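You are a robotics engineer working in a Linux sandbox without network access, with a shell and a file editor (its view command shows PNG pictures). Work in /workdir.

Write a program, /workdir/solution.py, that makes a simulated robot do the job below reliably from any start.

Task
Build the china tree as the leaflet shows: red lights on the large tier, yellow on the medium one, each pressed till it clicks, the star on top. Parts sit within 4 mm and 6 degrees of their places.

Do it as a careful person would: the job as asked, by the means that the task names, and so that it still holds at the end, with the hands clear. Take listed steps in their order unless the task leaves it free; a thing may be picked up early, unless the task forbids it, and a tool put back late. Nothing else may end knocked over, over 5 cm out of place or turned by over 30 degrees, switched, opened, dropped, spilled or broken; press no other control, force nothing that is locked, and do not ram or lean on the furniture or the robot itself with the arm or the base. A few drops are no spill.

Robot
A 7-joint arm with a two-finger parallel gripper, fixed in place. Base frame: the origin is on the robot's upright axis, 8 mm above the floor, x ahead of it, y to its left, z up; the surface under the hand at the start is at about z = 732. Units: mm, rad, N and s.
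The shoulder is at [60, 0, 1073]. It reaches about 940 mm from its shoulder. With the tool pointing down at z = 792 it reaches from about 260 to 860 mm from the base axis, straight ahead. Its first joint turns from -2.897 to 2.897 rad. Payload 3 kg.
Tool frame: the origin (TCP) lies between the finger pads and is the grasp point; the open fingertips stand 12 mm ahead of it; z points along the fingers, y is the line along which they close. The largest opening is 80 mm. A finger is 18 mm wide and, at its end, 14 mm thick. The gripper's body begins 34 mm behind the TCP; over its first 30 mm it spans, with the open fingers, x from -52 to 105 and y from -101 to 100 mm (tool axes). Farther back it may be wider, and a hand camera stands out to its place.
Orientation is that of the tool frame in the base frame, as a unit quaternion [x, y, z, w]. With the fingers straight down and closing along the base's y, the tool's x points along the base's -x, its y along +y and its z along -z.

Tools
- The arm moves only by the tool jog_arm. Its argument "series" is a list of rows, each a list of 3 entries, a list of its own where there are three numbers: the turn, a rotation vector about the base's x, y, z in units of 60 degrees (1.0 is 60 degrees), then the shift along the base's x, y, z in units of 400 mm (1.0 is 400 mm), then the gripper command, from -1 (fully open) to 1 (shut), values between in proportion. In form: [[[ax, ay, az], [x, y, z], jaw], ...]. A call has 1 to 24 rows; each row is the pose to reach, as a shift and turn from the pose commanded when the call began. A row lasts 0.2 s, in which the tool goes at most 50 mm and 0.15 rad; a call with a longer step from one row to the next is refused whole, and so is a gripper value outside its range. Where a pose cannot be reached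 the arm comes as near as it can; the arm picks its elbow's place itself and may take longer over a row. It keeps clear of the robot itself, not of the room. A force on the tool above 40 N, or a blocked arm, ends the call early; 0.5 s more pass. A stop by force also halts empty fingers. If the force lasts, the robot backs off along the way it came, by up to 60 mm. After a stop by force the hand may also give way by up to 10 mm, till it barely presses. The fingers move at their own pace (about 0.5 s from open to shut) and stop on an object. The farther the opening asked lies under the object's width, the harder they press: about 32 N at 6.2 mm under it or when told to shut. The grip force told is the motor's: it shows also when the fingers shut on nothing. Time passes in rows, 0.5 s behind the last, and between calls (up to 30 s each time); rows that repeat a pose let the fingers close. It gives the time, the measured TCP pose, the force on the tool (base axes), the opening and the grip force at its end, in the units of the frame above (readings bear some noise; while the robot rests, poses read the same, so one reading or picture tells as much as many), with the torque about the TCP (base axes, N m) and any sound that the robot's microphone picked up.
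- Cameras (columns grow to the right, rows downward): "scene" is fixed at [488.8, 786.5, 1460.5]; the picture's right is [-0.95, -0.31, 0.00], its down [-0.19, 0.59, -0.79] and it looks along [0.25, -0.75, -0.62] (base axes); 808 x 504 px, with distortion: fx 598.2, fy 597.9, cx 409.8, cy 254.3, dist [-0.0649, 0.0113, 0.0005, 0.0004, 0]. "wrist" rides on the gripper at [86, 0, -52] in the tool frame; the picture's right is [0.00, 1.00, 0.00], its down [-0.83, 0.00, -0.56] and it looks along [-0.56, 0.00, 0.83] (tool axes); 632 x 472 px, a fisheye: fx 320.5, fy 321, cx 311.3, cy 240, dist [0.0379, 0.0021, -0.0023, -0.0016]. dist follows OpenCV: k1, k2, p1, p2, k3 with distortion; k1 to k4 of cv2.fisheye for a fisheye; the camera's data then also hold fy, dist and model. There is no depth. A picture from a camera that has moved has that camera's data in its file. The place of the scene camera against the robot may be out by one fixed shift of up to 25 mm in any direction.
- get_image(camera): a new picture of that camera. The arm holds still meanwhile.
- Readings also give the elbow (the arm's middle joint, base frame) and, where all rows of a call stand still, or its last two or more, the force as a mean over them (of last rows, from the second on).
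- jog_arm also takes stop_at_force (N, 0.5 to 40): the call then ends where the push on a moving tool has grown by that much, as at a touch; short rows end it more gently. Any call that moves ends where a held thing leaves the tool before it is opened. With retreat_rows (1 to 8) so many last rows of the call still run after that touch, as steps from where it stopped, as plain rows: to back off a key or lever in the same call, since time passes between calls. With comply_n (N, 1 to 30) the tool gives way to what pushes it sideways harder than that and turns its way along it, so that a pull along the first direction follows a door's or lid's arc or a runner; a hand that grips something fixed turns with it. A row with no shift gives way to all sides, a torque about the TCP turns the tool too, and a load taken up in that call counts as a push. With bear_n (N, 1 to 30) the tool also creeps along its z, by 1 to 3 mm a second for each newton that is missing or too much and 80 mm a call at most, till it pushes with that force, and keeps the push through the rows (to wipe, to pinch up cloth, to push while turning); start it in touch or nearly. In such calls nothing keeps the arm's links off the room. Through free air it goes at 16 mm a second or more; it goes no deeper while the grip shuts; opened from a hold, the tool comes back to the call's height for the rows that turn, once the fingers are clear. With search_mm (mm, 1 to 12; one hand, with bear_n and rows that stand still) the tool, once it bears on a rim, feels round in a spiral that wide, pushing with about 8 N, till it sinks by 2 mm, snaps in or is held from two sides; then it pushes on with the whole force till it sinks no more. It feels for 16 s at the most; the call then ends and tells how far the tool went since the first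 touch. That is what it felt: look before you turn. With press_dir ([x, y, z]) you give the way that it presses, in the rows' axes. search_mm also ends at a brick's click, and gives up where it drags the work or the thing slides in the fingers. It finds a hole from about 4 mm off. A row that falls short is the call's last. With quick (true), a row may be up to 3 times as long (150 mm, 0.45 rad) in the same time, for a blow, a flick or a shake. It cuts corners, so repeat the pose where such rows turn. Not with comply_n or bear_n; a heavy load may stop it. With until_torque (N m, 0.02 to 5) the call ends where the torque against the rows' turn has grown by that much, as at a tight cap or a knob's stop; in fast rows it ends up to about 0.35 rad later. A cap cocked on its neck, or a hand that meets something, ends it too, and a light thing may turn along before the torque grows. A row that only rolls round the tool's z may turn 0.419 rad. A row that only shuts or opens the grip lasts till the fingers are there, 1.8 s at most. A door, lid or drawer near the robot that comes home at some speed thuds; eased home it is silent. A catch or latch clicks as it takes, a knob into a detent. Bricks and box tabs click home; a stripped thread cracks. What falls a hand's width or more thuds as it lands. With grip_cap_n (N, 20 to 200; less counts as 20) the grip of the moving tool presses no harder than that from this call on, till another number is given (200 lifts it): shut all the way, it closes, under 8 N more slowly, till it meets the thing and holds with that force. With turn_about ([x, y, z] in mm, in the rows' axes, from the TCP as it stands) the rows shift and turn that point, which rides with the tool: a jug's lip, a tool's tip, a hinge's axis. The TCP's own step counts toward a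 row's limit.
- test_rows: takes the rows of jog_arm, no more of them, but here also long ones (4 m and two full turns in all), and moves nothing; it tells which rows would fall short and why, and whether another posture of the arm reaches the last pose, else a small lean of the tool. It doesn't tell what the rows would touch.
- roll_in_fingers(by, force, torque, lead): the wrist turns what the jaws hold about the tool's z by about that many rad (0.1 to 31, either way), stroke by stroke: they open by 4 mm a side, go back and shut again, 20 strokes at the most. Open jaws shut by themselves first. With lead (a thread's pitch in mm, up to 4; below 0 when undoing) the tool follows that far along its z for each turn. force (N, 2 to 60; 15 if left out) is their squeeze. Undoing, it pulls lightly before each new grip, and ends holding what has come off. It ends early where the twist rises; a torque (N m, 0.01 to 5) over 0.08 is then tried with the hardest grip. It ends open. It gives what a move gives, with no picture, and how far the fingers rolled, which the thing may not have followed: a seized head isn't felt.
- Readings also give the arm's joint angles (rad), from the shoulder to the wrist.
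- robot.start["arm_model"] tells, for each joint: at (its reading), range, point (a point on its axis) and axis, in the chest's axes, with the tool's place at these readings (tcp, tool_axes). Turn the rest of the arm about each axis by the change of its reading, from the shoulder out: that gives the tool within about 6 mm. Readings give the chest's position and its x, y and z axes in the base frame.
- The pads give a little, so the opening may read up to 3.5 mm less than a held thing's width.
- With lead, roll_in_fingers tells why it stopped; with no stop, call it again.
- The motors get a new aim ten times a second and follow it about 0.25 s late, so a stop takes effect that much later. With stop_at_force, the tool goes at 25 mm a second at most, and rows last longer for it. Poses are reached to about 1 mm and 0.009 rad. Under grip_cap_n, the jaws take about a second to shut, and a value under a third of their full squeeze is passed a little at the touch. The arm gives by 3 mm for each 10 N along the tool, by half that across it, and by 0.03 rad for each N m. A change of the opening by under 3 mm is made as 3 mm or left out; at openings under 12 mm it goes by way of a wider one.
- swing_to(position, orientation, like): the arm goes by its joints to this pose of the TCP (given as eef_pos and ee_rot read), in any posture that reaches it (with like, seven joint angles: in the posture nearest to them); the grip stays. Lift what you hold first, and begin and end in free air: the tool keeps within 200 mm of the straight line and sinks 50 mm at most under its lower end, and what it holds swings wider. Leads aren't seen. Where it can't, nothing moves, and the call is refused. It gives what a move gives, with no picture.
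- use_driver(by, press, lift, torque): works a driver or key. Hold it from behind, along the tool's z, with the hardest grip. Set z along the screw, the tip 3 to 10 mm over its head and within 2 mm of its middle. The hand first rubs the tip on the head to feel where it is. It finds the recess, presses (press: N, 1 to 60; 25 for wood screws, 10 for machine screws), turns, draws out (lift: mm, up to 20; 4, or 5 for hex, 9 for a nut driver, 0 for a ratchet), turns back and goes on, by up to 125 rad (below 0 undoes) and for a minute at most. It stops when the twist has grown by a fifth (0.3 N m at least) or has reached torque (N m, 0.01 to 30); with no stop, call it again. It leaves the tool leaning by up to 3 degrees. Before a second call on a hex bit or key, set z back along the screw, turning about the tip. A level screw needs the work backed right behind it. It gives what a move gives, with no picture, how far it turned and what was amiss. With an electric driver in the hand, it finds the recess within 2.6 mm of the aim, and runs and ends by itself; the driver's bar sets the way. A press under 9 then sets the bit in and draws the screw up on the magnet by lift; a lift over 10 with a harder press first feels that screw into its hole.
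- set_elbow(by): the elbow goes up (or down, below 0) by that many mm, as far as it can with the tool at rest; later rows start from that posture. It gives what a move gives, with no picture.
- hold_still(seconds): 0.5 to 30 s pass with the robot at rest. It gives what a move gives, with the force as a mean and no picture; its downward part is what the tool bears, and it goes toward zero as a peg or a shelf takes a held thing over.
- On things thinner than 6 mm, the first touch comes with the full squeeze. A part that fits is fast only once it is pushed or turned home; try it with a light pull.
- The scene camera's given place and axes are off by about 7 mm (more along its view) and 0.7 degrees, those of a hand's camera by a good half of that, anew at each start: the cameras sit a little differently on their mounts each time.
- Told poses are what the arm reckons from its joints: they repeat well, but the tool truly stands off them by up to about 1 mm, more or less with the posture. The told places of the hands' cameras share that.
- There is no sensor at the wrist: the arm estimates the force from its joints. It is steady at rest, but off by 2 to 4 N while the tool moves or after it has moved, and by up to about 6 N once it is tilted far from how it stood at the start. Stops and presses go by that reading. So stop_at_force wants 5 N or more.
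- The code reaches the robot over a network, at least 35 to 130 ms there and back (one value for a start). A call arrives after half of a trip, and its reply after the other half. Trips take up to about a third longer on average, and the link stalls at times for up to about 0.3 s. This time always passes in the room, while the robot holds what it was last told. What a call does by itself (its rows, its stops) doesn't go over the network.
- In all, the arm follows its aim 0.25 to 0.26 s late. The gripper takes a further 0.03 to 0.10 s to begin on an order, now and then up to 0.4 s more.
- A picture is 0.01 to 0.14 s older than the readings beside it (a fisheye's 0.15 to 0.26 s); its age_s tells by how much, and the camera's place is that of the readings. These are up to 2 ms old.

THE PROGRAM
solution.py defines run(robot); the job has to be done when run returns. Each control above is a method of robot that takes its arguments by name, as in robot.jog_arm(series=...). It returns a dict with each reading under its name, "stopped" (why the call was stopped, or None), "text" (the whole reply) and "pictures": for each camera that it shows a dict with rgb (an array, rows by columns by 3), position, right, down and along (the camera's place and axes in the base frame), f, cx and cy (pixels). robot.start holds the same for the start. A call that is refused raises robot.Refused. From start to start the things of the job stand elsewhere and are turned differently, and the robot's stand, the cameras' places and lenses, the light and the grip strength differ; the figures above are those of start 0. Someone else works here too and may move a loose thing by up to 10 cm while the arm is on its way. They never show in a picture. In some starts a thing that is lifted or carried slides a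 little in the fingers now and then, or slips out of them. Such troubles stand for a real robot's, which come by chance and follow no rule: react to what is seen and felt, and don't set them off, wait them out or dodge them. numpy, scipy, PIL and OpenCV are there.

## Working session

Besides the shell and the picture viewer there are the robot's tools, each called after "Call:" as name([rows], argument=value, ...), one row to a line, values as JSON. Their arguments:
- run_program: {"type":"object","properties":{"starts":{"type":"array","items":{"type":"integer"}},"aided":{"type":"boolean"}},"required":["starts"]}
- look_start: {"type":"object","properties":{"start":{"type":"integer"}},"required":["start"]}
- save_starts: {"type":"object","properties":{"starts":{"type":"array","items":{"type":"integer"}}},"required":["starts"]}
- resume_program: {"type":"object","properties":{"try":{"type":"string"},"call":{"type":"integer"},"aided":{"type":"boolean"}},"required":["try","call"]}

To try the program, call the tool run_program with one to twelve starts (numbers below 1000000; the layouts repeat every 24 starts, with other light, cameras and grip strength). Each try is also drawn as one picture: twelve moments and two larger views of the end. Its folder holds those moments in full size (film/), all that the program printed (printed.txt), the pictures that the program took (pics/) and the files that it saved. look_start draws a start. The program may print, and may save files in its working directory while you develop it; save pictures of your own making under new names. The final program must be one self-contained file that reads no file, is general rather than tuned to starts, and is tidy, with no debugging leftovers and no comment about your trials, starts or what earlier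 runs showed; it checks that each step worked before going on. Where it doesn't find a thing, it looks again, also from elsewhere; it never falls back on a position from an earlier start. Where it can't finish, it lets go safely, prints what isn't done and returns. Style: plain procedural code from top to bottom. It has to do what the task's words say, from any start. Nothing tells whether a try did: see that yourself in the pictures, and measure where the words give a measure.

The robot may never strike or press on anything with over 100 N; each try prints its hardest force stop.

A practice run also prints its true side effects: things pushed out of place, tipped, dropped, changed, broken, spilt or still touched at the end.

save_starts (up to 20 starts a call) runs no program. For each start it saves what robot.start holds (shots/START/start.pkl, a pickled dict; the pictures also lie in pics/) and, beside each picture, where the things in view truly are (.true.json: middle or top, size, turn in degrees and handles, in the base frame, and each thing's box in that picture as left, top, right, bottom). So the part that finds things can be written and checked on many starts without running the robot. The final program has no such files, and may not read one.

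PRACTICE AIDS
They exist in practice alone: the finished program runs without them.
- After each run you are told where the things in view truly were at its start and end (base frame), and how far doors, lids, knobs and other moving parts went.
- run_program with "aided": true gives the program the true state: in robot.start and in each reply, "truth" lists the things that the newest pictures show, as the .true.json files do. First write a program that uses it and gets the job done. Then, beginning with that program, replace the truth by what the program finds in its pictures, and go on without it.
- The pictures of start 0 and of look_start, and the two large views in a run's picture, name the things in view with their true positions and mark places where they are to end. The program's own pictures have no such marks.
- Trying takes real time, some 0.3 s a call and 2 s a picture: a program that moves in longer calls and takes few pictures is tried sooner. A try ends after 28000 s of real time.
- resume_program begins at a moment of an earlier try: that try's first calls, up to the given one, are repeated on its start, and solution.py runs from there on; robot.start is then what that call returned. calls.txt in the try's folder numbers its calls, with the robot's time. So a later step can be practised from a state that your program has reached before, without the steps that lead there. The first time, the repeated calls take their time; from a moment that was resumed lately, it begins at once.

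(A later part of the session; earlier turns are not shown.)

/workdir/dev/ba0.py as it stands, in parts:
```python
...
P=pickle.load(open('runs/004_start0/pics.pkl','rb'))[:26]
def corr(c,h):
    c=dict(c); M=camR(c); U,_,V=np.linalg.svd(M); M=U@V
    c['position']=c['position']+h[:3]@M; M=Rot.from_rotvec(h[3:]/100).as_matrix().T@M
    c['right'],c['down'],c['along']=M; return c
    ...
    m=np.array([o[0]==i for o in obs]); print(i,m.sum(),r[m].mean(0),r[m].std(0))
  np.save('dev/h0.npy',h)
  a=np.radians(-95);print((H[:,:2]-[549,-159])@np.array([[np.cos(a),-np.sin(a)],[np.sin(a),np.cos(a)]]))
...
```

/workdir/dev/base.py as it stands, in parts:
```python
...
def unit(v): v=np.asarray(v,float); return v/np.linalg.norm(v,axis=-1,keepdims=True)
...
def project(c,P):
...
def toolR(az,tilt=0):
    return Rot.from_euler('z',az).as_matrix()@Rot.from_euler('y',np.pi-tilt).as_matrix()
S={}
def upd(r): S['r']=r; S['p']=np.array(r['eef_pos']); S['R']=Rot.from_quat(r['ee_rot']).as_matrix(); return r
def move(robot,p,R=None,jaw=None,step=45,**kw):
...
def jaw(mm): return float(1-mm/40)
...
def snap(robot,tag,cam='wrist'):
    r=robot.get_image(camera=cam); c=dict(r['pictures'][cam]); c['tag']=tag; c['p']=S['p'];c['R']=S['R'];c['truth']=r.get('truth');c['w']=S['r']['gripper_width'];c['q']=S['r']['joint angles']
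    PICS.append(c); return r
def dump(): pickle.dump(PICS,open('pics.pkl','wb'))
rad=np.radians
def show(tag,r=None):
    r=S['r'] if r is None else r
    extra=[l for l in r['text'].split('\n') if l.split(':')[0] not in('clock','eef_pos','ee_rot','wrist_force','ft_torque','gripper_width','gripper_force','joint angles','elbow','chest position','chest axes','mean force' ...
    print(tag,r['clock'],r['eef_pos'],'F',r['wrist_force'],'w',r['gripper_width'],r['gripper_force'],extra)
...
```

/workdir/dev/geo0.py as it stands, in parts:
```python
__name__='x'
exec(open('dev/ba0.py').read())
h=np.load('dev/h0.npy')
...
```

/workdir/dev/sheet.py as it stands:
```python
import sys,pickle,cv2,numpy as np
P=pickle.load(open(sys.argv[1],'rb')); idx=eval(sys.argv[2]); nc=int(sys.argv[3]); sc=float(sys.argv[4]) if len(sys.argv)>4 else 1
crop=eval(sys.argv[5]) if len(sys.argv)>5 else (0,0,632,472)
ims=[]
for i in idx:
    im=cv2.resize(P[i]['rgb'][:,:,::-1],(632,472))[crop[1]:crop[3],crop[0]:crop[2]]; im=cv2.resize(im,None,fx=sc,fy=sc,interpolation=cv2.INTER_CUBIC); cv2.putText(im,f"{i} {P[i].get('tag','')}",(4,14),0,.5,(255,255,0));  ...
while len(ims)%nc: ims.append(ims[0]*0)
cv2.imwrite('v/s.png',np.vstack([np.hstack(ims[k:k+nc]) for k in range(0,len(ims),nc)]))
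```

View /workdir/v/s.png

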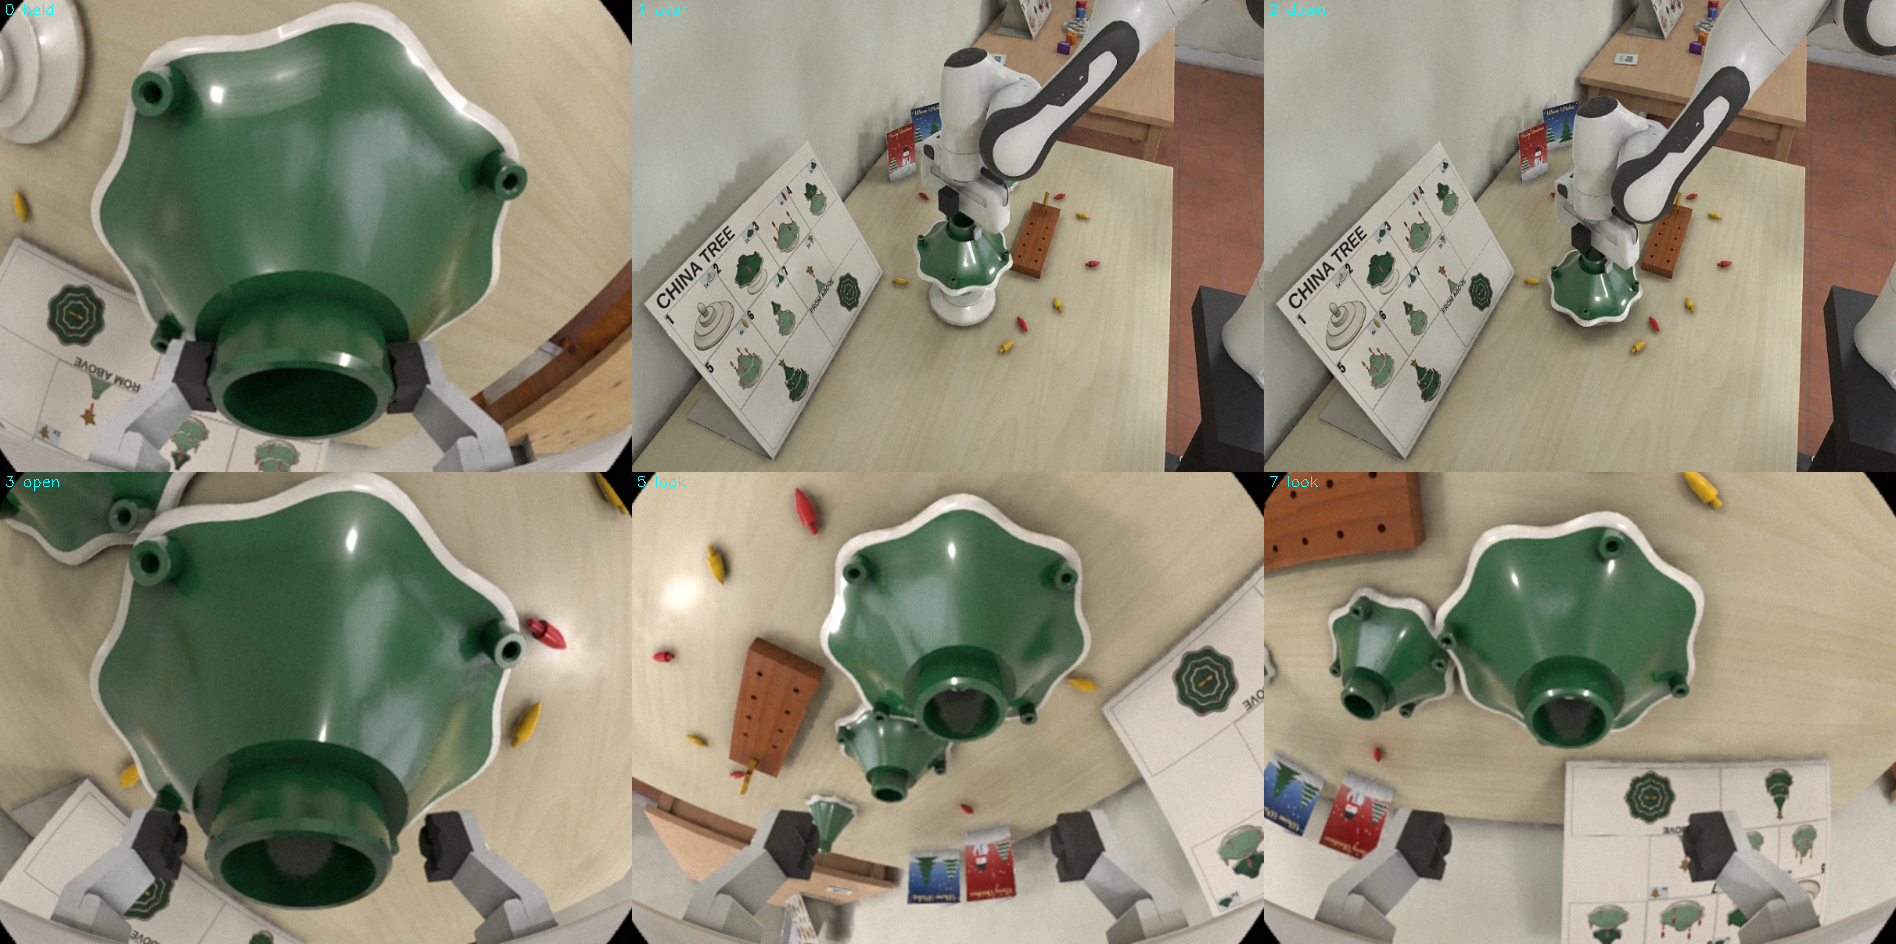

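```bash
cd /workdir; cat > dev/geo1.py <<'E'
__name__='x'
exec(open('dev/ba0.py').read())
h=np.load('dev/h0.npy')
P+= [c for i,c in enumerate(pickle.load(open('runs/005_start0/pics.pkl','rb'))) if i in(3,6,8,10)]
def samp(im,u): return cv2.remap(im,u.astype(np.float32),None,cv2.INTER_LINEAR,borderMode=cv2.BORDER_REPLICATE)
def edge(im,u,n,w):
    s=np.arange(-w,w+.01,.25); v=samp(im,u[:,None]+n[:,None]*s[None,:,None]); g=ndi.gaussian_filter1d(v,3,axis=1,order=1,mode='nearest')
    k=np.clip(g.argmax(1),1,len(s)-2); i=np.arange(len(u)); a,b,c=g[i,k-1],g[i,k],g[i,k+1]
    return s[k]+.25*np.clip((a-c)/(2*(a-2*b+c)-1e-9),-1,1),b*4
def rim(sh,th): 
    r=sh[0]+sh[1]*np.cos(8*th)+sh[2]*np.cos(16*th); return np.c_[r*np.cos(th),r*np.sin(th),sh[3]+sh[4]*np.cos(8*th)]
def place(X,q): return Rot.from_euler('z',q[3]).apply(X)+q[:3]
for name,views,q0,sh,so in [('L',[4,8,9,10,11],[680,318,732.3,rad(12)],[93,4,0,7,0,88,26],45),('L2',[26,27,28,29],[677,57,766.3,rad(29)],[93,4,0,7,0,88,26],45),('M',[4,6,12,13,14,15,22],[701,-122,732.3,rad(-89)],[64,3,0,7,0,61,28],0),('S',[12,16,17,18,19,21,22],[680,-352,732.3,rad(-41)],[40,2,0,7,0,0,84],0)]:
    x=np.r_[sh,q0[0],q0[1],q0[3],np.zeros(3*len(views))]
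    def un(x): return x[:7],np.array([x[7],x[8],q0[2],x[9]]),[corr(P[i],h+np.r_[x[10+3*k:13+3*k],0,0,0]) for k,i in enumerate(views)]
    def socks(sh): a=rad(so+90*np.arange(4)); return np.c_[sh[5]*np.cos(a),sh[5]*np.sin(a),np.full(4,sh[6])]
    for it,w in enumerate((10,6,3,3,2)):
        sh,q,C=un(x); O=[]
        for c in C:
            th=np.linspace(0,2*np.pi,160,endpoint=False); X=place(rim(sh,th),q); u=project(c,X); t=unit(project(c,place(rim(sh,th+.001),q))-u); n=np.c_[-t[:,1],t[:,0]]
            v=unit(c['position']-X); out=unit(X[:,:2]-q[:2]); sl=(v[:,:2]*out).sum(1)/v[:,2]
            im=c['rgb'][:,:,0].astype(np.float32); d,g=edge(im,u,n,w)
            ok=(sl>(-.7 if name!='S' else -.3))&(sl<1.2)&(g>15)&(u.min(1)>5)&(u[:,0]<626)&(u[:,1]<330)
            hs=[]
            for k,H in enumerate(place(socks(sh),q)):
                gg=np.mgrid[-7:7.1:.25,-7:7.1:.25].transpose(1,2,0); XX=H+np.dstack([gg,gg[...,0]*0]); uu=project(c,XX)
                if uu.min()<3 or uu[...,0].max()>628 or uu[...,1].max()>330 or unit(c['position']-H)[2]<.45 or it<1: continue
                vv=samp(c['rgb'][:,:,1].astype(np.float32),project(c,H+np.dstack([*np.mgrid[-10:10.1:.25,-10:10.1:.25],np.zeros((81,81))])))
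                rr=np.hypot(*np.mgrid[-5:5.1:.25,-5:5.1:.25]); K=((rr>3.2)&(rr<5))/((rr>3.2)&(rr<5)).sum()-(rr<3.2)/(rr<3.2).sum()
                m=cv2.matchTemplate(vv,K.astype(np.float32),cv2.TM_CCORR); a,b=np.unravel_index(m.argmax(),m.shape)
                if m.max()>15: hs.append((k,project(c,H+[a/4-5,b/4-5,0])))
            O.append((th[ok],(u+n*d[:,None])[ok],n[ok],hs))
        def f(x,sp=False):
            sh,q,C=un(x)
            a=np.concatenate([((project(c,place(rim(sh,o[0]),q))-o[1])*o[2]).sum(1) for c,o in zip(C,O)])
            b=np.concatenate([[0]]+[project(c,place(socks(sh),q)[k])-u for c,o in zip(C,O) for k,u in o[3]])
            return (a,b) if sp else np.r_[a,3*b,x[10:]*2]
        s=least_squares(f,x,loss='soft_l1',f_scale=.5); x=s.x
    a,b=f(x,1);print(name,x[:7],x[7:9],np.degrees(x[9]),len(a),a.std(),np.median(abs(a)),len(b),b.std(),x[10:].std())
E
python3 dev/geo1.py
```

```text
L [92.16  4.64  0.03  9.45 -0.03 89.32 23.79] [680.94 317.47] 11.610028618905087 467 0.25108417438423114 0.12408513863674808 33 0.2787440559801551 0.5773151448931121
L2 [92.19  4.65  0.02  8.09  0.02 89.34 22.12] [676.41  55.84] 29.267096130907493 275 0.322242784522927 0.09259022854927153 27 2.1717772670202113 1.739102466668291
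M [63.85  3.15  0.02  9.15  0.01 71.05 -3.54] [ 701.47 -123.51] -89.42132460790306 595 0.29490637957298005 0.13768457948998986 37 4.105958169836222 0.5413457181102864
S [38.65  1.92  0.04  9.76 -0.15 -0.02 83.34] [ 679.2  -353.42] -41.32242960512724 603 0.20318985443631601 0.10307480511807149 25 0.33587393596449633 0.7809494330655918
```

```bash
cd /workdir; sed -i 's/\[93,4,0,7,0,88,26\]/[92.2,4.6,0,9.4,0,89.3,24]/g; s/\[64,3,0,7,0,61,28\]/[63.9,3.2,0,9.4,0,62,24]/; s/if m.max()>15:/if m.max()>15 and np.hypot(a-20,b-20)<12:/' dev/geo1.py; echo "    print(x[10:].reshape(-1,3).T)" >> dev/geo1.py; python3 dev/geo1.py
```

```text
L [    92.15      4.64      0.03      9.47     -0.04 -12649.04  26726.45] [681.02 317.51] 11.652374199288078 467 0.2518660310642934 0.10239097171741565 1 0.0 0.5736603033254795
[[ 0.42  0.06  0.05  0.37 -0.6 ]
 [-1.2   1.45  0.01 -0.03 -0.34]
 [ 0.09 -0.74 -0.15  0.18 -0.11]]
L2 [92.15  4.65  0.03  8.27  0.01 89.39 22.38] [676.57  55.95] 29.296817386462546 275 0.27285034199621483 0.08153895300437727 23 0.2621078198756433 0.6377878384509714
[[ 0.49  0.37  0.12 -0.06]
 [-1.61 -0.21  0.15  0.11]
 [-1.41  0.3  -0.01 -0.01]]
M [    63.83      3.15      0.02      9.17      0.   -70634.91  28662.9 ] [ 701.44 -123.56] -89.44391392210876 595 0.28522472765568807 0.11421108580670226 1 0.0 0.5415156389780215
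[[ 1.    0.3   0.44  0.31 -0.52 -0.21 -0.37]
 [ 0.52 -0.07 -0.14  0.2  -0.31  1.78  0.06]
 [ 0.1   0.92  0.46 -0.43  0.26 -0.15 -0.27]]
S [   38.66     1.93     0.03     9.69    -0.15  7442.68 10065.25] [ 679.29 -353.38] -41.31518027652847 603 0.19225869583036329 0.0990243166677604 1 0.0 0.7522137198964958
[[ 0.98 -0.14  0.9   0.06  0.33  1.15 -0.39]
 [-0.22  0.22 -0.91  0.03 -0.81  2.61  0.19]
 [ 0.17 -0.07 -0.1   0.9   0.01 -0.18 -0.35]]
```

```bash
cd /workdir; sed -i 's/np.r_\[a,3\*b,x\[10:\]\*2\]/np.r_[a,3*b,x[10:]*2,(x[5:7]-sh0[5:7])*.01]/; s/^    x=np.r_\[sh,/    sh0=np.array(sh); x=np.r_[sh,/' dev/geo1.py; python3 dev/geo1.py | grep -v '^ *\['
```

```text
L [92.16  4.64  0.03  9.45 -0.03 89.31 23.82] [680.94 317.47] 11.61427556512037 467 0.2500275331152113 0.11898290729322082 33 0.27809781090883934 0.5774409584097053
L2 [92.14  4.65  0.03  8.28  0.02 89.35 22.41] [676.56  55.95] 29.282781956272164 275 0.27792054771464847 0.09026764250730063 23 0.2639595296450492 0.6466398167657496
M [63.8   3.15  0.02  9.26  0.01 62.39 23.47] [ 701.37 -123.58] -89.46035364920623 594 0.29004443845914324 0.11801733090147162 43 0.33233478170241676 0.6025443667887949
S [38.65  1.92  0.04  9.8  -0.15 -0.   83.42] [ 679.19 -353.42] -41.32072706546615 603 0.20546121601878264 0.10344864221211553 25 0.40063572309209344 0.7877585475343727
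```

```bash
cd /workdir; cat dev/base.py > solution.py; cat >> solution.py <<'E'
def go(robot,p,R=None,**k):
    move(robot,p,R,**k); upd(robot.hold_still(seconds=.5)); return move(robot,p,R)
def pic(robot,tag,cam='wrist'):
    upd(robot.hold_still(seconds=.5)); show(tag); r=snap(robot,tag,cam)
    L=[t for t in r['truth'] if 'light' in t['name'] and np.linalg.norm(t['centre']-S['p'])<130]
    print('    ',[(t['centre'],t['yaw'],t['tilt'],S['R'].T@(t['centre']-S['p'])) for t in L]); return min(L,key=lambda t:np.linalg.norm(t['centre']-S['p'])) if L else None
def run(robot):
    upd(robot.start); S['jaw']=jaw(30); Z=732.4
    d=lambda a:np.array([np.cos(rad(a)),np.sin(rad(a)),0])
    move(robot,[472,16,900],toolR(rad(-60)))
    go(robot,[472,16,Z+13.5]); pic(robot,'pre')
    move(robot,S['p'],jaw=1); pic(robot,'grip')
    move(robot,[472,16,780]); pic(robot,'lift')
    move(robot,[400,200,780],toolR(rad(60))); go(robot,[400,200,Z+14]); move(robot,S['p'],jaw=jaw(30)); pic(robot,'laid')
    move(robot,[400,200,800]); move(robot,[400,200,800],toolR(rad(60),rad(-45))); t=pic(robot,'B')
    c=np.array(t['centre']); R=toolR(rad(t['yaw']),rad(-45))
    p=c+d(t['yaw'])*(0+2.3); p[2]=Z+15.1+.7
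    go(robot,p+[0,0,10],R); move(robot,p-[0,0,4],R,step=1,stop_at_force=5); show('touch'); move(robot,S['p']+[0,0,.5]); pic(robot,'Bpre')
    move(robot,S['p'],jaw=1); pic(robot,'Bgrip')
    move(robot,S['p']+[0,0,130]); t=pic(robot,'Blift')
    g=S['R'].T@(t['centre']-S['p']); g[1]=0
    R=toolR(rad(0),rad(45)); sock=np.array([591,80.7,790.3])
    p=sock+[0,0,18.5]-R@g
    go(robot,p+[0,0,80],R); pic(robot,'h80')
    go(robot,p+[0,0,40],R); pic(robot,'h40')
    go(robot,p+[0,0,20],R); pic(robot,'h20')
    go(robot,p+[0,0,4],R); pic(robot,'h4'); pic(robot,'h4','scene')
    upd(robot.jog_arm(series=[[[0,0,0],[0,0,0],1]]*24,bear_n=10,search_mm=4,press_dir=[0,0,-1])); show('search'); pic(robot,'in')
    for k in range(12):
        upd(robot.jog_arm(series=[[[0,0,0],[0,0,-1/400],1]])); show('push')
        if S['r']['wrist_force'][2]>28: break
    pic(robot,'pushed')
    move(robot,S['p'],jaw=jaw(30)); show('open'); move(robot,S['p']-R[:,2]*30); pic(robot,'done')
    dump()
E
```

```text
(no output)
```

Call:
resume_program(try="005_start0", call=56, aided=true)

```text
start 0: the program crashed; ended at 103 s after 36 calls; force stops 1, the hardest at 40 N; side effects: none; picture: runs/006_start0/film.png
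truly, at the start (base frame, mm): china tree plinth middle [677.0, 57.0, 776.0], turned -90.0 degrees; large tree tier middle [680.0, 318.0, 771.0], turned 12.0 degrees; medium tree tier middle [701.0, -122.0, 769.0], turned -89.0 degrees; small tree tier middle [680.0, -352.0, 774.0], turned -41.0 degrees; tree star middle [542.0, -241.0, 773.0], turned -95.0 degrees; red tree light middle [512.0, -334.0, 738.0], turned 40.0 degrees; red tree light middle [868.0, -222.0, 738.0], turned 155.0 degrees; red tree light middle [406.0, -123.0, 738.0], turned -153.0 degrees; red tree light middle [537.0, 87.0, 738.0], turned 133.0 degrees; yellow tree light middle [824.0, 62.0, 738.0], turned -166.0 degrees; yellow tree light middle [472.0, 16.0, 738.0], turned -60.0 degrees; yellow tree light middle [558.0, 146.0, 738.0], turned -128.0 degrees; yellow tree light middle [443.0, -277.0, 738.0], turned 172.0 degrees; drilled teak block middle [549.0, -159.0, 742.0], turned -95.0 degrees
truly, at the end (base frame, mm): china tree plinth middle [677.0, 57.0, 776.0], turned -90.0 degrees; large tree tier middle [677.0, 57.0, 805.0], turned 29.0 degrees; medium tree tier middle [701.0, -122.0, 769.0], turned -89.0 degrees; small tree tier middle [680.0, -352.0, 774.0], turned -41.0 degrees; red tree light middle [868.0, -222.0, 738.0], turned 155.0 degrees; red tree light middle [537.0, 87.0, 738.0], turned 133.0 degrees; yellow tree light middle [824.0, 62.0, 738.0], turned -166.0 degrees; yellow tree light middle [698.0, 310.0, 739.0], turned 25.0 degrees; yellow tree light middle [558.0, 146.0, 738.0], turned -128.0 degrees; drilled teak block middle [549.0, -159.0, 742.0], turned -95.0 degrees
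pre 71.8 [472.4, 16.2, 746.0] F [-0.4, 0.2, -0.2] w 30.4 0.1 ['stops so far: 1, the hardest at 40 N']
     [([537.0, 87.0, 738.0], 133.0, 90, array([28.39, 91.51,  8.31])), ([472.0, 16.0, 738.0], -60.0, 90, array([ 0.06, -0.48,  8.  ]))]
grip 73.9 [471.8, 16.2, 745.5] F [-0.7, 0.7, -0.2] w 11.2 32.3 ['stops so far: 1, the hardest at 40 N']
     [([537.0, 87.0, 738.0], 133.0, 90, array([28.09, 92.03,  7.82])), ([473.0, 16.0, 739.0], -153.0, 90, array([-0.75,  0.9 ,  6.51]))]
lift 75.9 [471.6, 16.2, 779.4] F [-1.6, 0.2, 0.0] w 11.2 31.6 ['stops so far: 1, the hardest at 40 N']
     [([537.0, 87.0, 738.0], 133.0, 90, array([28.13, 92.04, 41.72])), ([472.0, 16.0, 773.0], -153.0, 90, array([-0.35,  0.21,  6.4 ]))]
laid 84.5 [399.4, 199.6, 746.4] F [-1.4, 0.1, -0.4] w 30.1 0.1 ['stops so far: 1, the hardest at 40 N']
     [([400.0, 200.0, 739.0], -30.0, 90, array([-0.67, -0.3 ,  7.4 ]))]
B 88.6 [399.7, 199.7, 800.2] F [-0.4, -0.3, -0.1] w 30.1 0.1 ['stops so far: 1, the hardest at 40 N']
     [([400.0, 200.0, 739.0], -30.0, 90, array([-43.54,  -0.21,  43.01]))]
stopped stopped in row 11: the force on the tool changed by as much as was asked; the commanded pose now lies on the row's line, as far along as the tool got
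touch 96.3 [401.7, 199.2, 751.0] F [-0.4, -1.0, 0.5] w 30.1 0.1 ['stops so far: 1, the hardest at 40 N', "stopped in row 11: the force on the tool changed by as much as was asked; the commanded pose now lies on the row's line, as far along as the tool got"]
Bpre 98.2 [401.7, 198.8, 751.5] F [-0.5, -0.8, 0.5] w 30.1 0.0 ['stops so far: 1, the hardest at 40 N']
     [([404.0, 197.0, 738.0], -28.0, 90, array([-11.57,  -0.43,   7.54]))]
Bgrip 100.3 [401.7, 198.8, 751.5] F [-0.4, -0.7, 0.5] w 0.0 24.5 ['stops so far: 1, the hardest at 40 N']
     []
Blift 102.7 [402.3, 199.0, 881.1] F [0.7, -1.6, 0.3] w 0.0 24.3 ['stops so far: 1, the hardest at 40 N']
     []
Traceback (most recent call last):
  File "solution.py", line 90, in run
    g=S['R'].T@(t['centre']-S['p']); g[1]=0
                ~^^^^^^^^^^
TypeError: 'NoneType' object is not subscriptable
```

```bash
cd /workdir; head -40 runs/006*/printed.txt | sed "s/'stops so far[^']*'//"
```

```text
pre 71.8 [472.4, 16.2, 746.0] F [-0.4, 0.2, -0.2] w 30.4 0.1 []
     [([537.0, 87.0, 738.0], 133.0, 90, array([28.39, 91.51,  8.31])), ([472.0, 16.0, 738.0], -60.0, 90, array([ 0.06, -0.48,  8.  ]))]
grip 73.9 [471.8, 16.2, 745.5] F [-0.7, 0.7, -0.2] w 11.2 32.3 []
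     [([537.0, 87.0, 738.0], 133.0, 90, array([28.09, 92.03,  7.82])), ([473.0, 16.0, 739.0], -153.0, 90, array([-0.75,  0.9 ,  6.51]))]
lift 75.9 [471.6, 16.2, 779.4] F [-1.6, 0.2, 0.0] w 11.2 31.6 []
     [([537.0, 87.0, 738.0], 133.0, 90, array([28.13, 92.04, 41.72])), ([472.0, 16.0, 773.0], -153.0, 90, array([-0.35,  0.21,  6.4 ]))]
laid 84.5 [399.4, 199.6, 746.4] F [-1.4, 0.1, -0.4] w 30.1 0.1 []
     [([400.0, 200.0, 739.0], -30.0, 90, array([-0.67, -0.3 ,  7.4 ]))]
B 88.6 [399.7, 199.7, 800.2] F [-0.4, -0.3, -0.1] w 30.1 0.1 []
     [([400.0, 200.0, 739.0], -30.0, 90, array([-43.54,  -0.21,  43.01]))]
stopped stopped in row 11: the force on the tool changed by as much as was asked; the commanded pose now lies on the row's line, as far along as the tool got
touch 96.3 [401.7, 199.2, 751.0] F [-0.4, -1.0, 0.5] w 30.1 0.1 [, "stopped in row 11: the force on the tool changed by as much as was asked; the commanded pose now lies on the row's line, as far along as the tool got"]
Bpre 98.2 [401.7, 198.8, 751.5] F [-0.5, -0.8, 0.5] w 30.1 0.0 []
     [([404.0, 197.0, 738.0], -28.0, 90, array([-11.57,  -0.43,   7.54]))]
Bgrip 100.3 [401.7, 198.8, 751.5] F [-0.4, -0.7, 0.5] w 0.0 24.5 []
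     []
Blift 102.7 [402.3, 199.0, 881.1] F [0.7, -1.6, 0.3] w 0.0 24.3 []
     []
Traceback (most recent call last):
  File "solution.py", line 90, in run
    g=S['R'].T@(t['centre']-S['p']); g[1]=0
                ~^^^^^^^^^^
TypeError: 'NoneType' object is not subscriptable
```

```bash
cd /workdir; cat > dev/sheetp.py <<'E'
import sys,glob,cv2,numpy as np,os
F=sorted(glob.glob(sys.argv[1]+'/pics/*.png'),key=lambda f:int(os.path.basename(f).split('_')[0])); idx=eval(sys.argv[2]); nc=int(sys.argv[3]); sc=float(sys.argv[4]) if len(sys.argv)>4 else 1
crop=eval(sys.argv[5]) if len(sys.argv)>5 else (0,0,632,472)
ims=[]
for i in idx:
    im=cv2.resize(cv2.imread(F[i]),(632,472))[crop[1]:crop[3],crop[0]:crop[2]]; im=cv2.resize(im,None,fx=sc,fy=sc,interpolation=cv2.INTER_CUBIC if sc>1 else cv2.INTER_AREA); cv2.putText(im,f"{i} {os.path.basename(F[i])}",(4,14),0,.5,(255,255,0)); ims.append(im)
while len(ims)%nc: ims.append(ims[0]*0)
cv2.imwrite('v/s.png',np.vstack([np.hstack(ims[k:k+nc]) for k in range(0,len(ims),nc)]))
E
python3 dev/sheetp.py runs/006_start0 "range(-8,-2)" 3 1 "(100,150,520,472)"
```

```text
(no output)
```

View /workdir/v/s.png

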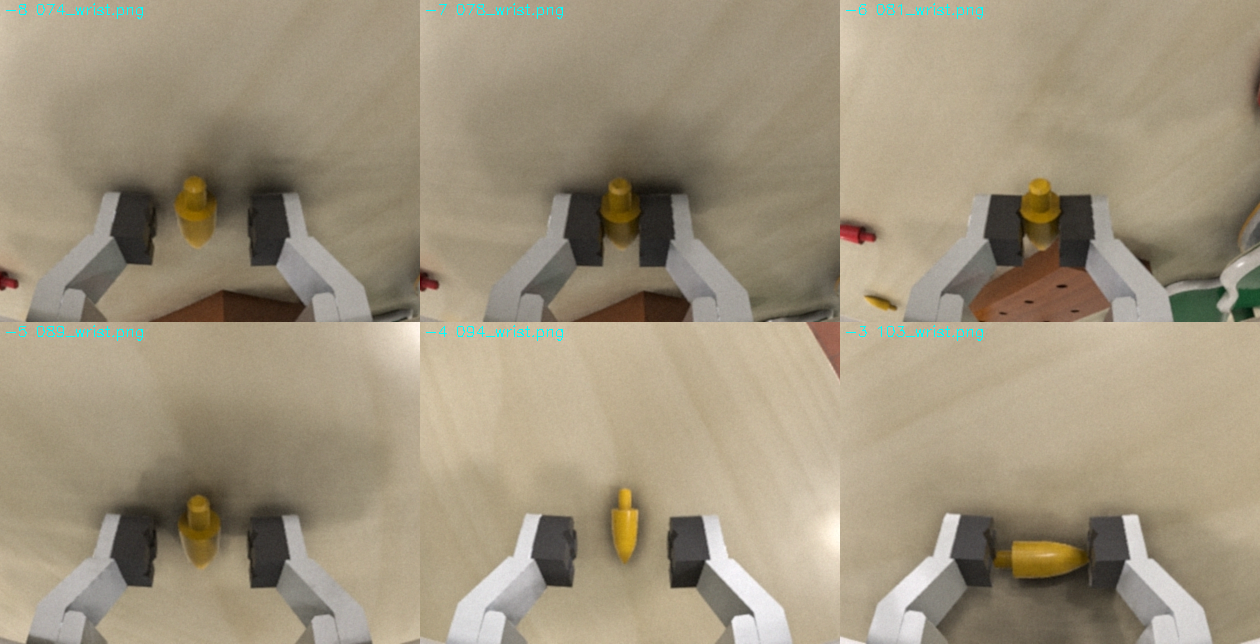

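```bash
cd /workdir; python3 - <<'E'
s=open('solution.py').read()
s=s.replace("R=toolR(rad(t['yaw']),rad(-45))","R=toolR(rad(60),rad(-45))").replace("d(t['yaw'])","d(60)")
a=s.index("    move(robot,[472,16,900]");b=s.index("t=pic(robot,'B')")
s=s[:a]+"    "+s[b:]
s=s.replace("'mean force',","'mean force','stops so far',")
open('solution.py','w').write(s)
E
sed -i "s/'mean force',/'mean force','stops so far',/" dev/base.py
```

```text
(no output)
```

Call:
resume_program(try="006_start0", call=74, aided=true)

```text
start 0: the program ran to its end; ended at 145 s after 58 calls; force stops 2, the hardest at 49 N; side effects: none; picture: runs/007_start0/film.png
truly, at the start (base frame, mm): china tree plinth middle [677.0, 57.0, 776.0], turned -90.0 degrees; large tree tier middle [680.0, 318.0, 771.0], turned 12.0 degrees; medium tree tier middle [701.0, -122.0, 769.0], turned -89.0 degrees; small tree tier middle [680.0, -352.0, 774.0], turned -41.0 degrees; tree star middle [542.0, -241.0, 773.0], turned -95.0 degrees; red tree light middle [512.0, -334.0, 738.0], turned 40.0 degrees; red tree light middle [868.0, -222.0, 738.0], turned 155.0 degrees; red tree light middle [406.0, -123.0, 738.0], turned -153.0 degrees; red tree light middle [537.0, 87.0, 738.0], turned 133.0 degrees; yellow tree light middle [824.0, 62.0, 738.0], turned -166.0 degrees; yellow tree light middle [472.0, 16.0, 738.0], turned -60.0 degrees; yellow tree light middle [558.0, 146.0, 738.0], turned -128.0 degrees; yellow tree light middle [443.0, -277.0, 738.0], turned 172.0 degrees; drilled teak block middle [549.0, -159.0, 742.0], turned -95.0 degrees
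truly, at the end (base frame, mm): china tree plinth middle [677.0, 57.0, 776.0], turned -90.0 degrees; large tree tier middle [648.0, 65.0, 824.0], turned 35.0 degrees; medium tree tier middle [701.0, -122.0, 769.0], turned -89.0 degrees; small tree tier middle [680.0, -352.0, 774.0], turned -41.0 degrees; tree star middle [542.0, -241.0, 773.0], turned -95.0 degrees; red tree light middle [512.0, -334.0, 738.0], turned 40.0 degrees; red tree light middle [868.0, -222.0, 738.0], turned 155.0 degrees; red tree light middle [537.0, 87.0, 738.0], turned 133.0 degrees; yellow tree light middle [824.0, 62.0, 738.0], turned -166.0 degrees; yellow tree light middle [574.0, 83.0, 774.0], turned -157.0 degrees; yellow tree light middle [558.0, 146.0, 738.0], turned -128.0 degrees; drilled teak block middle [549.0, -159.0, 742.0], turned -95.0 degrees
, 81.0, 813.0], -169.0, 1, array([-5.37,  0.65,  8.07])), ([558.0, 146.0, 738.0], -128.0, 90, array([71.75, 65.43, 37.43]))]
h4 119.5 [582.5, 80.3, 814.9] F [-2.2, 1.7, 0.2] w 11.2 31.9 []
     [([537.0, 87.0, 738.0], 133.0, 90, array([86.56,  6.52, 22.2 ])), ([592.0, 81.0, 813.0], -169.0, 1, array([-5.37,  0.65,  8.07])), ([558.0, 146.0, 738.0], -128.0, 90, array([71.75, 65.43, 37.43]))]
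search 130.0 [566.3, 82.7, 767.9] F [-8.5, -5.1, 16.8] w 11.2 31.8 ['the tool went since the first touch: [-15.3, 1.8, -34.4]']
in 131.1 [566.0, 82.8, 767.8] F [-6.0, 0.4, 6.2] w 11.2 32.2 []
     [([537.0, 87.0, 738.0], 133.0, 90, array([41.5 ,  4.88, -0.54])), ([576.0, 83.0, 767.0], -162.0, 39, array([-6.33,  0.36,  7.77])), ([558.0, 146.0, 738.0], -128.0, 90, array([26.  , 64.11, 12.63]))]
push 131.9 [565.9, 82.7, 767.7] F [-7.2, -0.6, 9.8] w 11.2 31.7 []
push 132.7 [565.4, 82.8, 767.2] F [-10.5, -0.2, 12.1] w 11.2 31.8 []
push 133.5 [565.2, 82.9, 767.0] F [-9.2, 0.5, 13.3] w 11.2 31.9 []
push 134.5 [565.0, 82.4, 767.5] F [-3.4, 0.9, 4.3] w 11.2 31.3 ['stopped in row 1: the force on the tool passed its limit at 49 N (the readings are from after the stop); the commanded pose is now the measured one']
push 135.3 [565.0, 82.6, 766.9] F [-3.5, 0.0, 5.7] w 11.2 32.0 []
push 136.1 [564.9, 82.6, 766.9] F [-1.7, 1.8, 7.0] w 11.2 32.0 []
push 136.8 [564.8, 82.4, 766.9] F [-2.8, 0.6, 10.5] w 11.2 32.6 []
push 137.6 [564.8, 82.4, 766.8] F [-1.4, -0.1, 13.5] w 11.2 31.9 []
push 138.4 [564.8, 82.5, 766.7] F [-2.9, 0.5, 15.1] w 11.2 32.0 []
push 139.2 [564.5, 82.5, 766.2] F [4.4, -0.9, 15.6] w 11.2 31.9 []
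push 140.2 [564.4, 82.5, 766.0] F [-2.7, -0.1, 4.9] w 11.2 32.2 ['stopped in row 1: the force on the tool passed its limit at 47 N (the readings are from after the stop); the commanded pose is now the measured one']
push 140.9 [564.4, 82.5, 766.0] F [-1.9, -0.2, 5.6] w 11.2 32.0 []
pushed 142.0 [564.4, 82.4, 766.0] F [-1.8, -0.3, 5.4] w 11.2 31.6 []
     [([537.0, 87.0, 738.0], 133.0, 90, array([39.05,  5.54,  0.07])), ([575.0, 83.0, 767.0], -158.0, 43, array([-8.18,  0.62,  6.81])), ([558.0, 146.0, 738.0], -128.0, 90, array([22.87, 64.61, 13.15]))]
open 143.5 [564.4, 82.4, 766.0] F [-1.8, 0.2, 1.4] w 30.1 0.0 []
done 145.3 [543.4, 82.9, 785.6] F [-2.7, 0.5, 0.1] w 30.1 0.1 []
     [([537.0, 87.0, 738.0], 133.0, 90, array([38.15,  5.88, 28.87])), ([574.0, 83.0, 774.0], -157.0, 37, array([-13.35,   0.62,  29.87])), ([558.0, 146.0, 738.0], -128.0, 90, array([21.88, 64.9 , 42.08]))]
```

```bash
cd /workdir; sed -n 68,80p runs/006_start0/calls.txt; head -22 runs/007*/printed.txt
```

```text
68 76.0 s get_image
69 79.8 s jog_arm
70 80.7 s jog_arm
71 81.7 s hold_still
72 82.5 s jog_arm
73 83.5 s jog_arm
74 84.5 s hold_still
75 84.6 s get_image
76 85.6 s jog_arm
77 87.5 s jog_arm
78 88.6 s hold_still
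79 88.6 s get_image
80 91.7 s jog_arm
B 85.6 [399.6, 199.5, 746.6] F [-1.4, 0.2, -0.4] w 30.1 0.1 []
     [([400.0, 200.0, 739.0], -30.0, 90, array([-0.66, -0.08,  7.6 ]))]
stopped stopped in row 14: the force on the tool changed by as much as was asked; the commanded pose now lies on the row's line, as far along as the tool got
touch 93.0 [401.2, 201.8, 747.2] F [0.6, -1.7, 0.3] w 30.1 0.1 ["stopped in row 14: the force on the tool changed by as much as was asked; the commanded pose now lies on the row's line, as far along as the tool got"]
Bpre 95.0 [401.1, 201.8, 747.2] F [0.6, -1.6, -0.3] w 30.1 0.1 []
     [([400.0, 200.0, 739.0], -30.0, 90, array([-4.35,  0.08,  7.26]))]
Bgrip 97.1 [401.1, 201.8, 747.2] F [0.5, -1.7, -0.5] w 10.9 32.2 []
     [([400.0, 200.0, 739.0], -30.0, 90, array([-4.35,  0.08,  7.26]))]
Blift 99.5 [401.7, 202.1, 877.5] F [-1.0, -1.2, 0.1] w 10.9 32.5 []
     [([400.0, 200.0, 869.0], -30.0, 90, array([-4.18,  0.46,  7.86]))]
h80 106.6 [583.0, 80.6, 891.2] F [-1.7, -0.2, 0.7] w 11.2 32.2 []
     [([592.0, 81.0, 889.0], -169.0, 1, array([-4.8 ,  0.39,  7.92]))]
h40 110.5 [582.3, 81.1, 851.5] F [-1.7, 1.3, 0.2] w 11.2 31.7 []
     [([537.0, 87.0, 738.0], 133.0, 90, array([112.32,   5.73,  48.18])), ([592.0, 81.0, 849.0], -169.0, 1, array([-5.09, -0.11,  8.63]))]
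h20 114.6 [582.8, 80.0, 831.1] F [-1.6, 0.2, 0.4] w 11.2 32.0 []
     [([537.0, 87.0, 738.0], 133.0, 90, array([98.24,  7.12, 33.37])), ([592.0, 80.0, 829.0], -169.0, 1, array([-5.02,  0.04,  7.99])), ([558.0, 146.0, 738.0], -128.0, 90, array([83.41, 66.19, 47.96]))]
h4 118.4 [582.5, 80.3, 814.9] F [-2.3, 1.6, 0.3] w 11.2 31.9 []
     [([537.0, 87.0, 738.0], 133.0, 90, array([86.56,  6.52, 22.2 ])), ([592.0, 81.0, 813.0], -169.0, 1, array([-5.37,  0.65,  8.07])), ([558.0, 146.0, 738.0], -128.0, 90, array([71.75, 65.43, 37.43]))]
h4 119.5 [582.5, 80.3, 814.9] F [-2.2, 1.7, 0.2] w 11.2 31.9 []
     [([537.0, 87.0, 738.0], 133.0, 90, array([86.56,  6.52, 22.2 ])), ([592.0, 81.0, 813.0], -169.0, 1, array([-5.37,  0.65,  8.07])), ([558.0, 146.0, 738.0], -128.0, 90, array([71.75, 65.43, 37.43]))]
search 130.0 [566.3, 82.7, 767.9] F [-8.5, -5.1, 16.8] w 11.2 31.8 ['the tool went since the first touch: [-15.3, 1.8, -34.4]']
in 131.1 [566.0, 82.8, 767.8] F [-6.0, 0.4, 6.2] w 11.2 32.2 []
```

```bash
cd /workdir; python3 dev/sheet.py runs/007_start0/pics.pkl "[3,4,6,7,8,9]" 3
```

```text
(no output)
```

View /workdir/v/s.png

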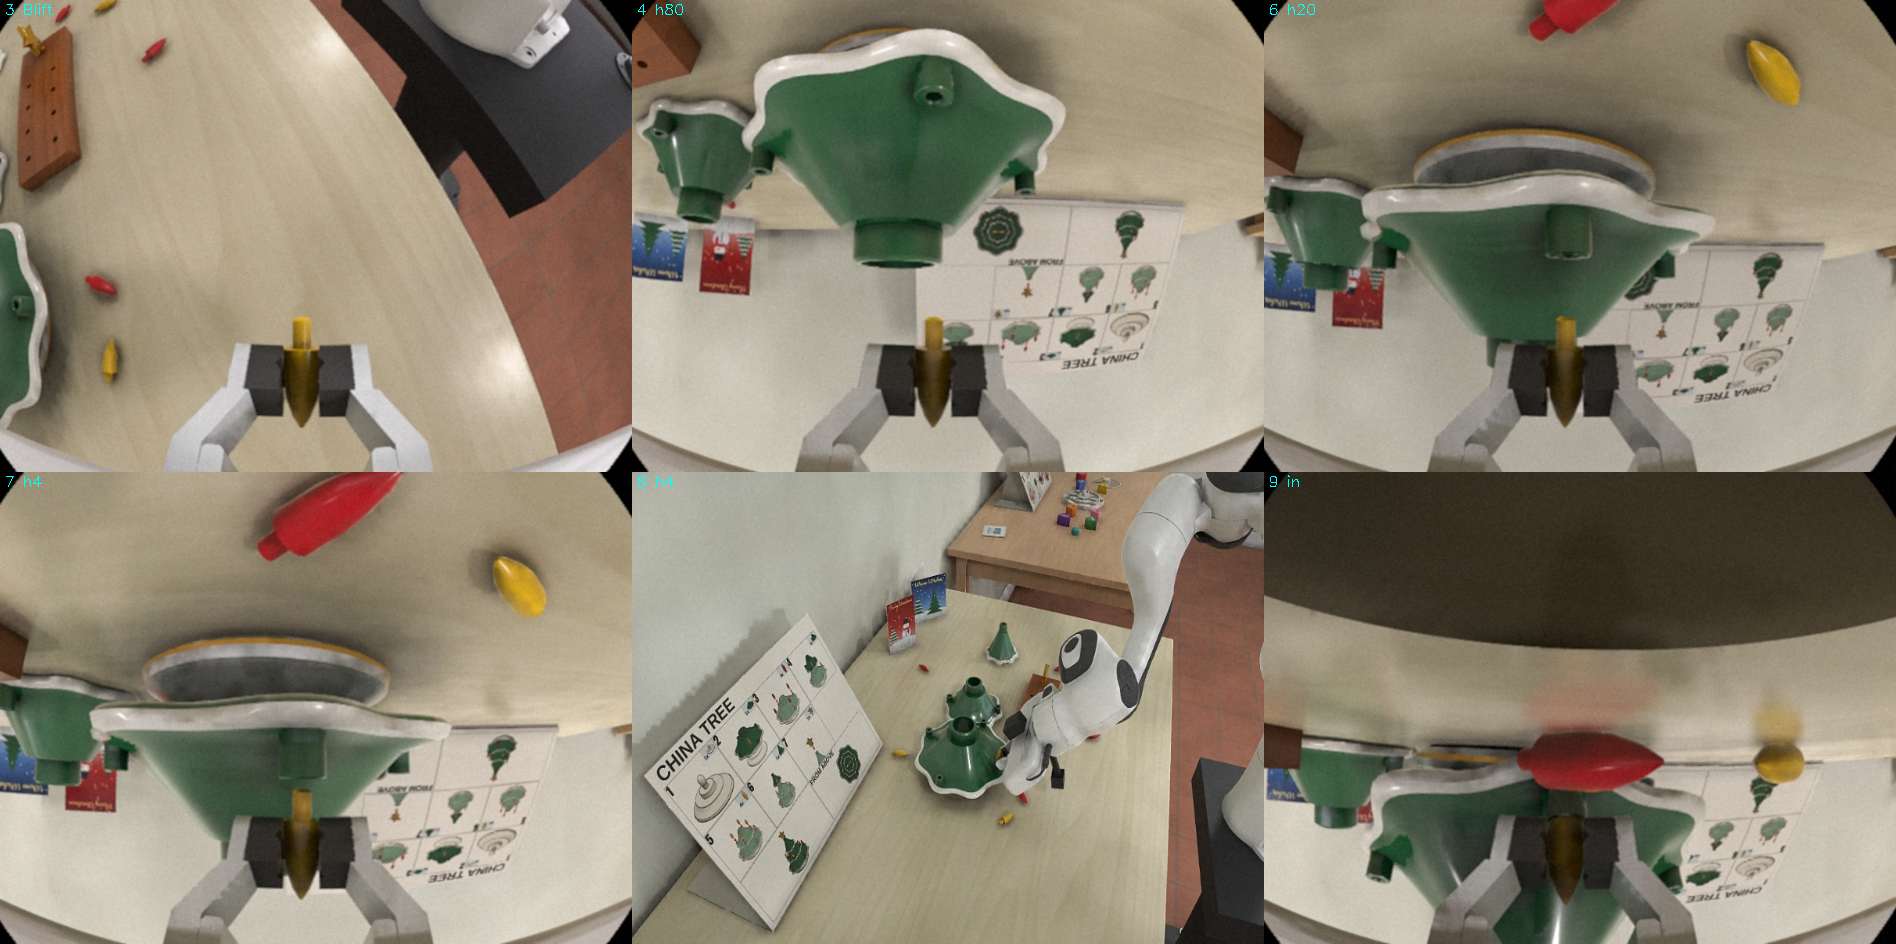

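```bash
cd /workdir; grep -n -E "119.5|118.4|106.6" runs/007_start0/calls.txt; cat >> dev/base.py <<'E'
def go(robot,p,R=None,**k):
    move(robot,p,R,**k); upd(robot.hold_still(seconds=.5)); return move(robot,p,R)
def pic(robot,tag,cam='wrist',names='large'):
    upd(robot.hold_still(seconds=.5)); show(tag); r=snap(robot,tag,cam)
    L=[t for t in r['truth'] if 'light' in t['name'] and np.linalg.norm(t['centre']-S['p'])<50 or any(n in t['name'] for n in names.split())]
    print('    ',[(t['name'][:5],t['centre'],t['yaw'],t['tilt']) for t in L]); return min(L,key=lambda t:np.linalg.norm(t['centre']-S['p'])) if L else None
def step(robot,d,n=1,**k):
    return upd(robot.jog_arm(series=[[[0,0,0],list(np.array(d)/400*(i+1)/n),S['jaw']] for i in range(n)],**k))
E
cat dev/base.py > solution.py; cat >> solution.py <<'E'
def run(robot):
    upd(robot.hold_still(seconds=.5)); S['jaw']=1
    p0=S['p'].copy()
    step(robot,[0,0,-3])
    for k in range(18):
        step(robot,[0,0,-1]); show('push')
        if k%4==3: pic(robot,'p',names='large plinth')
        if S['r']['wrist_force'][2]>25: break
    pic(robot,'p')
    for k in range(8):
        step(robot,[0,0,2]); show('pull')
        if S['r']['wrist_force'][2]<-8: break
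    pic(robot,'p')
    dump()
E
```

```text
93:93 106.6 s hold_still
108:108 118.4 s hold_still
110:110 119.5 s hold_still
```

Call:
resume_program(try="007_start0", call=108, aided=true)

```text
start 0: the program ran to its end; ended at 147 s after 40 calls; force stops 0; side effects: ct yellow1 is still touched; picture: runs/008_start0/film.png
truly, at the start (base frame, mm): china tree plinth middle [677.0, 57.0, 776.0], turned -90.0 degrees; large tree tier middle [680.0, 318.0, 771.0], turned 12.0 degrees; medium tree tier middle [701.0, -122.0, 769.0], turned -89.0 degrees; small tree tier middle [680.0, -352.0, 774.0], turned -41.0 degrees; tree star middle [542.0, -241.0, 773.0], turned -95.0 degrees; red tree light middle [512.0, -334.0, 738.0], turned 40.0 degrees; red tree light middle [868.0, -222.0, 738.0], turned 155.0 degrees; red tree light middle [406.0, -123.0, 738.0], turned -153.0 degrees; red tree light middle [537.0, 87.0, 738.0], turned 133.0 degrees; yellow tree light middle [824.0, 62.0, 738.0], turned -166.0 degrees; yellow tree light middle [472.0, 16.0, 738.0], turned -60.0 degrees; yellow tree light middle [558.0, 146.0, 738.0], turned -128.0 degrees; yellow tree light middle [443.0, -277.0, 738.0], turned 172.0 degrees; drilled teak block middle [549.0, -159.0, 742.0], turned -95.0 degrees
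truly, at the end (base frame, mm): china tree plinth middle [677.0, 57.0, 776.0], turned -90.0 degrees; large tree tier middle [677.0, 57.0, 805.0], turned 29.0 degrees; medium tree tier middle [701.0, -122.0, 769.0], turned -89.0 degrees; small tree tier middle [680.0, -352.0, 774.0], turned -41.0 degrees; tree star middle [542.0, -241.0, 773.0], turned -95.0 degrees; red tree light middle [512.0, -334.0, 738.0], turned 40.0 degrees; red tree light middle [868.0, -222.0, 738.0], turned 155.0 degrees; red tree light middle [537.0, 87.0, 738.0], turned 133.0 degrees; yellow tree light middle [824.0, 62.0, 738.0], turned -166.0 degrees; yellow tree light middle [592.0, 81.0, 808.0], turned -173.0 degrees; yellow tree light middle [558.0, 146.0, 738.0], turned -128.0 degrees; drilled teak block middle [549.0, -159.0, 742.0], turned -95.0 degrees; china tree leaflet middle [977.0, 254.0, 865.0], turned -93.0 degrees
 32.3 []
     [('china', [677.0, 57.0, 776.0], -90.0, 0), ('large', [677.0, 57.0, 805.0], 29.0, 0), ('yello', [591.0, 81.0, 807.0], -174.0, 0)]
push 125.2 [582.4, 80.5, 807.2] F [-1.7, 0.6, 0.8] w 11.2 32.5 []
push 126.0 [582.2, 80.3, 806.2] F [-1.2, 0.4, 0.7] w 11.2 32.5 []
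push 126.7 [582.1, 80.3, 805.0] F [-1.5, 0.5, 0.5] w 11.2 32.0 []
push 127.5 [582.4, 80.4, 804.2] F [-1.9, 1.0, 0.7] w 11.2 32.0 []
p 128.6 [582.4, 80.4, 804.2] F [-1.9, 0.9, 0.6] w 10.9 32.0 []
     [('china', [677.0, 57.0, 776.0], -90.0, 0), ('large', [677.0, 57.0, 805.0], 29.0, 0), ('yello', [591.0, 81.0, 802.0], -174.0, 0)]
push 129.4 [581.9, 80.6, 803.4] F [-2.4, 1.3, 1.7] w 11.2 31.5 []
push 130.2 [581.6, 80.5, 802.9] F [-3.1, 0.7, 3.2] w 11.2 31.8 []
push 131.0 [582.0, 80.7, 802.9] F [-4.5, 1.5, 6.5] w 11.2 32.2 []
push 131.8 [581.5, 80.5, 801.8] F [-3.7, 1.6, 6.3] w 11.2 32.3 []
p 132.8 [581.5, 80.5, 801.7] F [-3.9, 1.6, 6.3] w 10.9 31.3 []
     [('china', [677.0, 57.0, 776.0], -90.0, 0), ('large', [676.0, 57.0, 807.0], 29.0, 1), ('yello', [591.0, 81.0, 800.0], -173.0, 1)]
push 133.7 [581.4, 80.9, 801.1] F [-5.9, 0.6, 7.1] w 11.2 32.2 []
push 134.5 [581.1, 81.1, 800.6] F [-6.3, 0.7, 7.2] w 11.2 31.9 []
push 135.3 [580.8, 81.1, 799.9] F [-6.5, 0.6, 7.2] w 11.2 32.1 []
push 136.0 [580.7, 81.1, 799.0] F [-6.4, 0.8, 7.2] w 11.2 32.3 []
p 137.1 [580.7, 81.1, 798.9] F [-6.4, 0.5, 7.0] w 10.9 32.1 []
     [('china', [677.0, 57.0, 776.0], -90.0, 0), ('large', [674.0, 57.0, 810.0], 29.0, 5), ('yello', [590.0, 81.0, 797.0], -173.0, 2)]
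push 138.0 [580.3, 81.3, 797.7] F [-8.4, 1.7, 7.8] w 10.9 32.0 []
push 138.7 [580.2, 81.4, 797.4] F [-8.5, 1.5, 9.1] w 10.9 31.7 []
p 139.8 [580.2, 81.4, 797.3] F [-8.8, 1.5, 9.0] w 10.9 31.5 []
     [('large', [672.0, 58.0, 812.0], 29.0, 8), ('yello', [589.0, 82.0, 795.0], -173.0, 2)]
pull 140.7 [580.6, 81.8, 798.1] F [-7.1, 2.1, 7.6] w 10.9 31.7 []
pull 141.4 [580.9, 81.1, 799.5] F [-4.3, 2.8, 6.3] w 10.9 31.8 []
pull 142.2 [581.4, 81.2, 801.7] F [-4.2, 1.1, 6.5] w 10.9 32.1 []
pull 143.0 [582.1, 81.0, 802.7] F [-4.3, 1.9, 4.1] w 10.9 31.7 []
pull 143.8 [582.4, 80.3, 803.8] F [-4.0, 0.1, 1.8] w 10.9 31.9 []
pull 144.5 [582.3, 80.3, 806.1] F [-2.7, 1.0, 1.1] w 10.9 31.5 []
pull 145.3 [582.3, 80.5, 808.1] F [-2.8, 0.9, 0.4] w 10.9 32.0 []
pull 146.1 [582.3, 80.6, 810.2] F [-2.5, 0.2, 0.1] w 10.9 32.4 []
p 147.2 [582.4, 80.6, 810.1] F [-2.7, 0.3, 0.1] w 10.9 31.9 []
     [('large', [677.0, 57.0, 805.0], 29.0, 0), ('yello', [592.0, 81.0, 808.0], -173.0, 2)]
```

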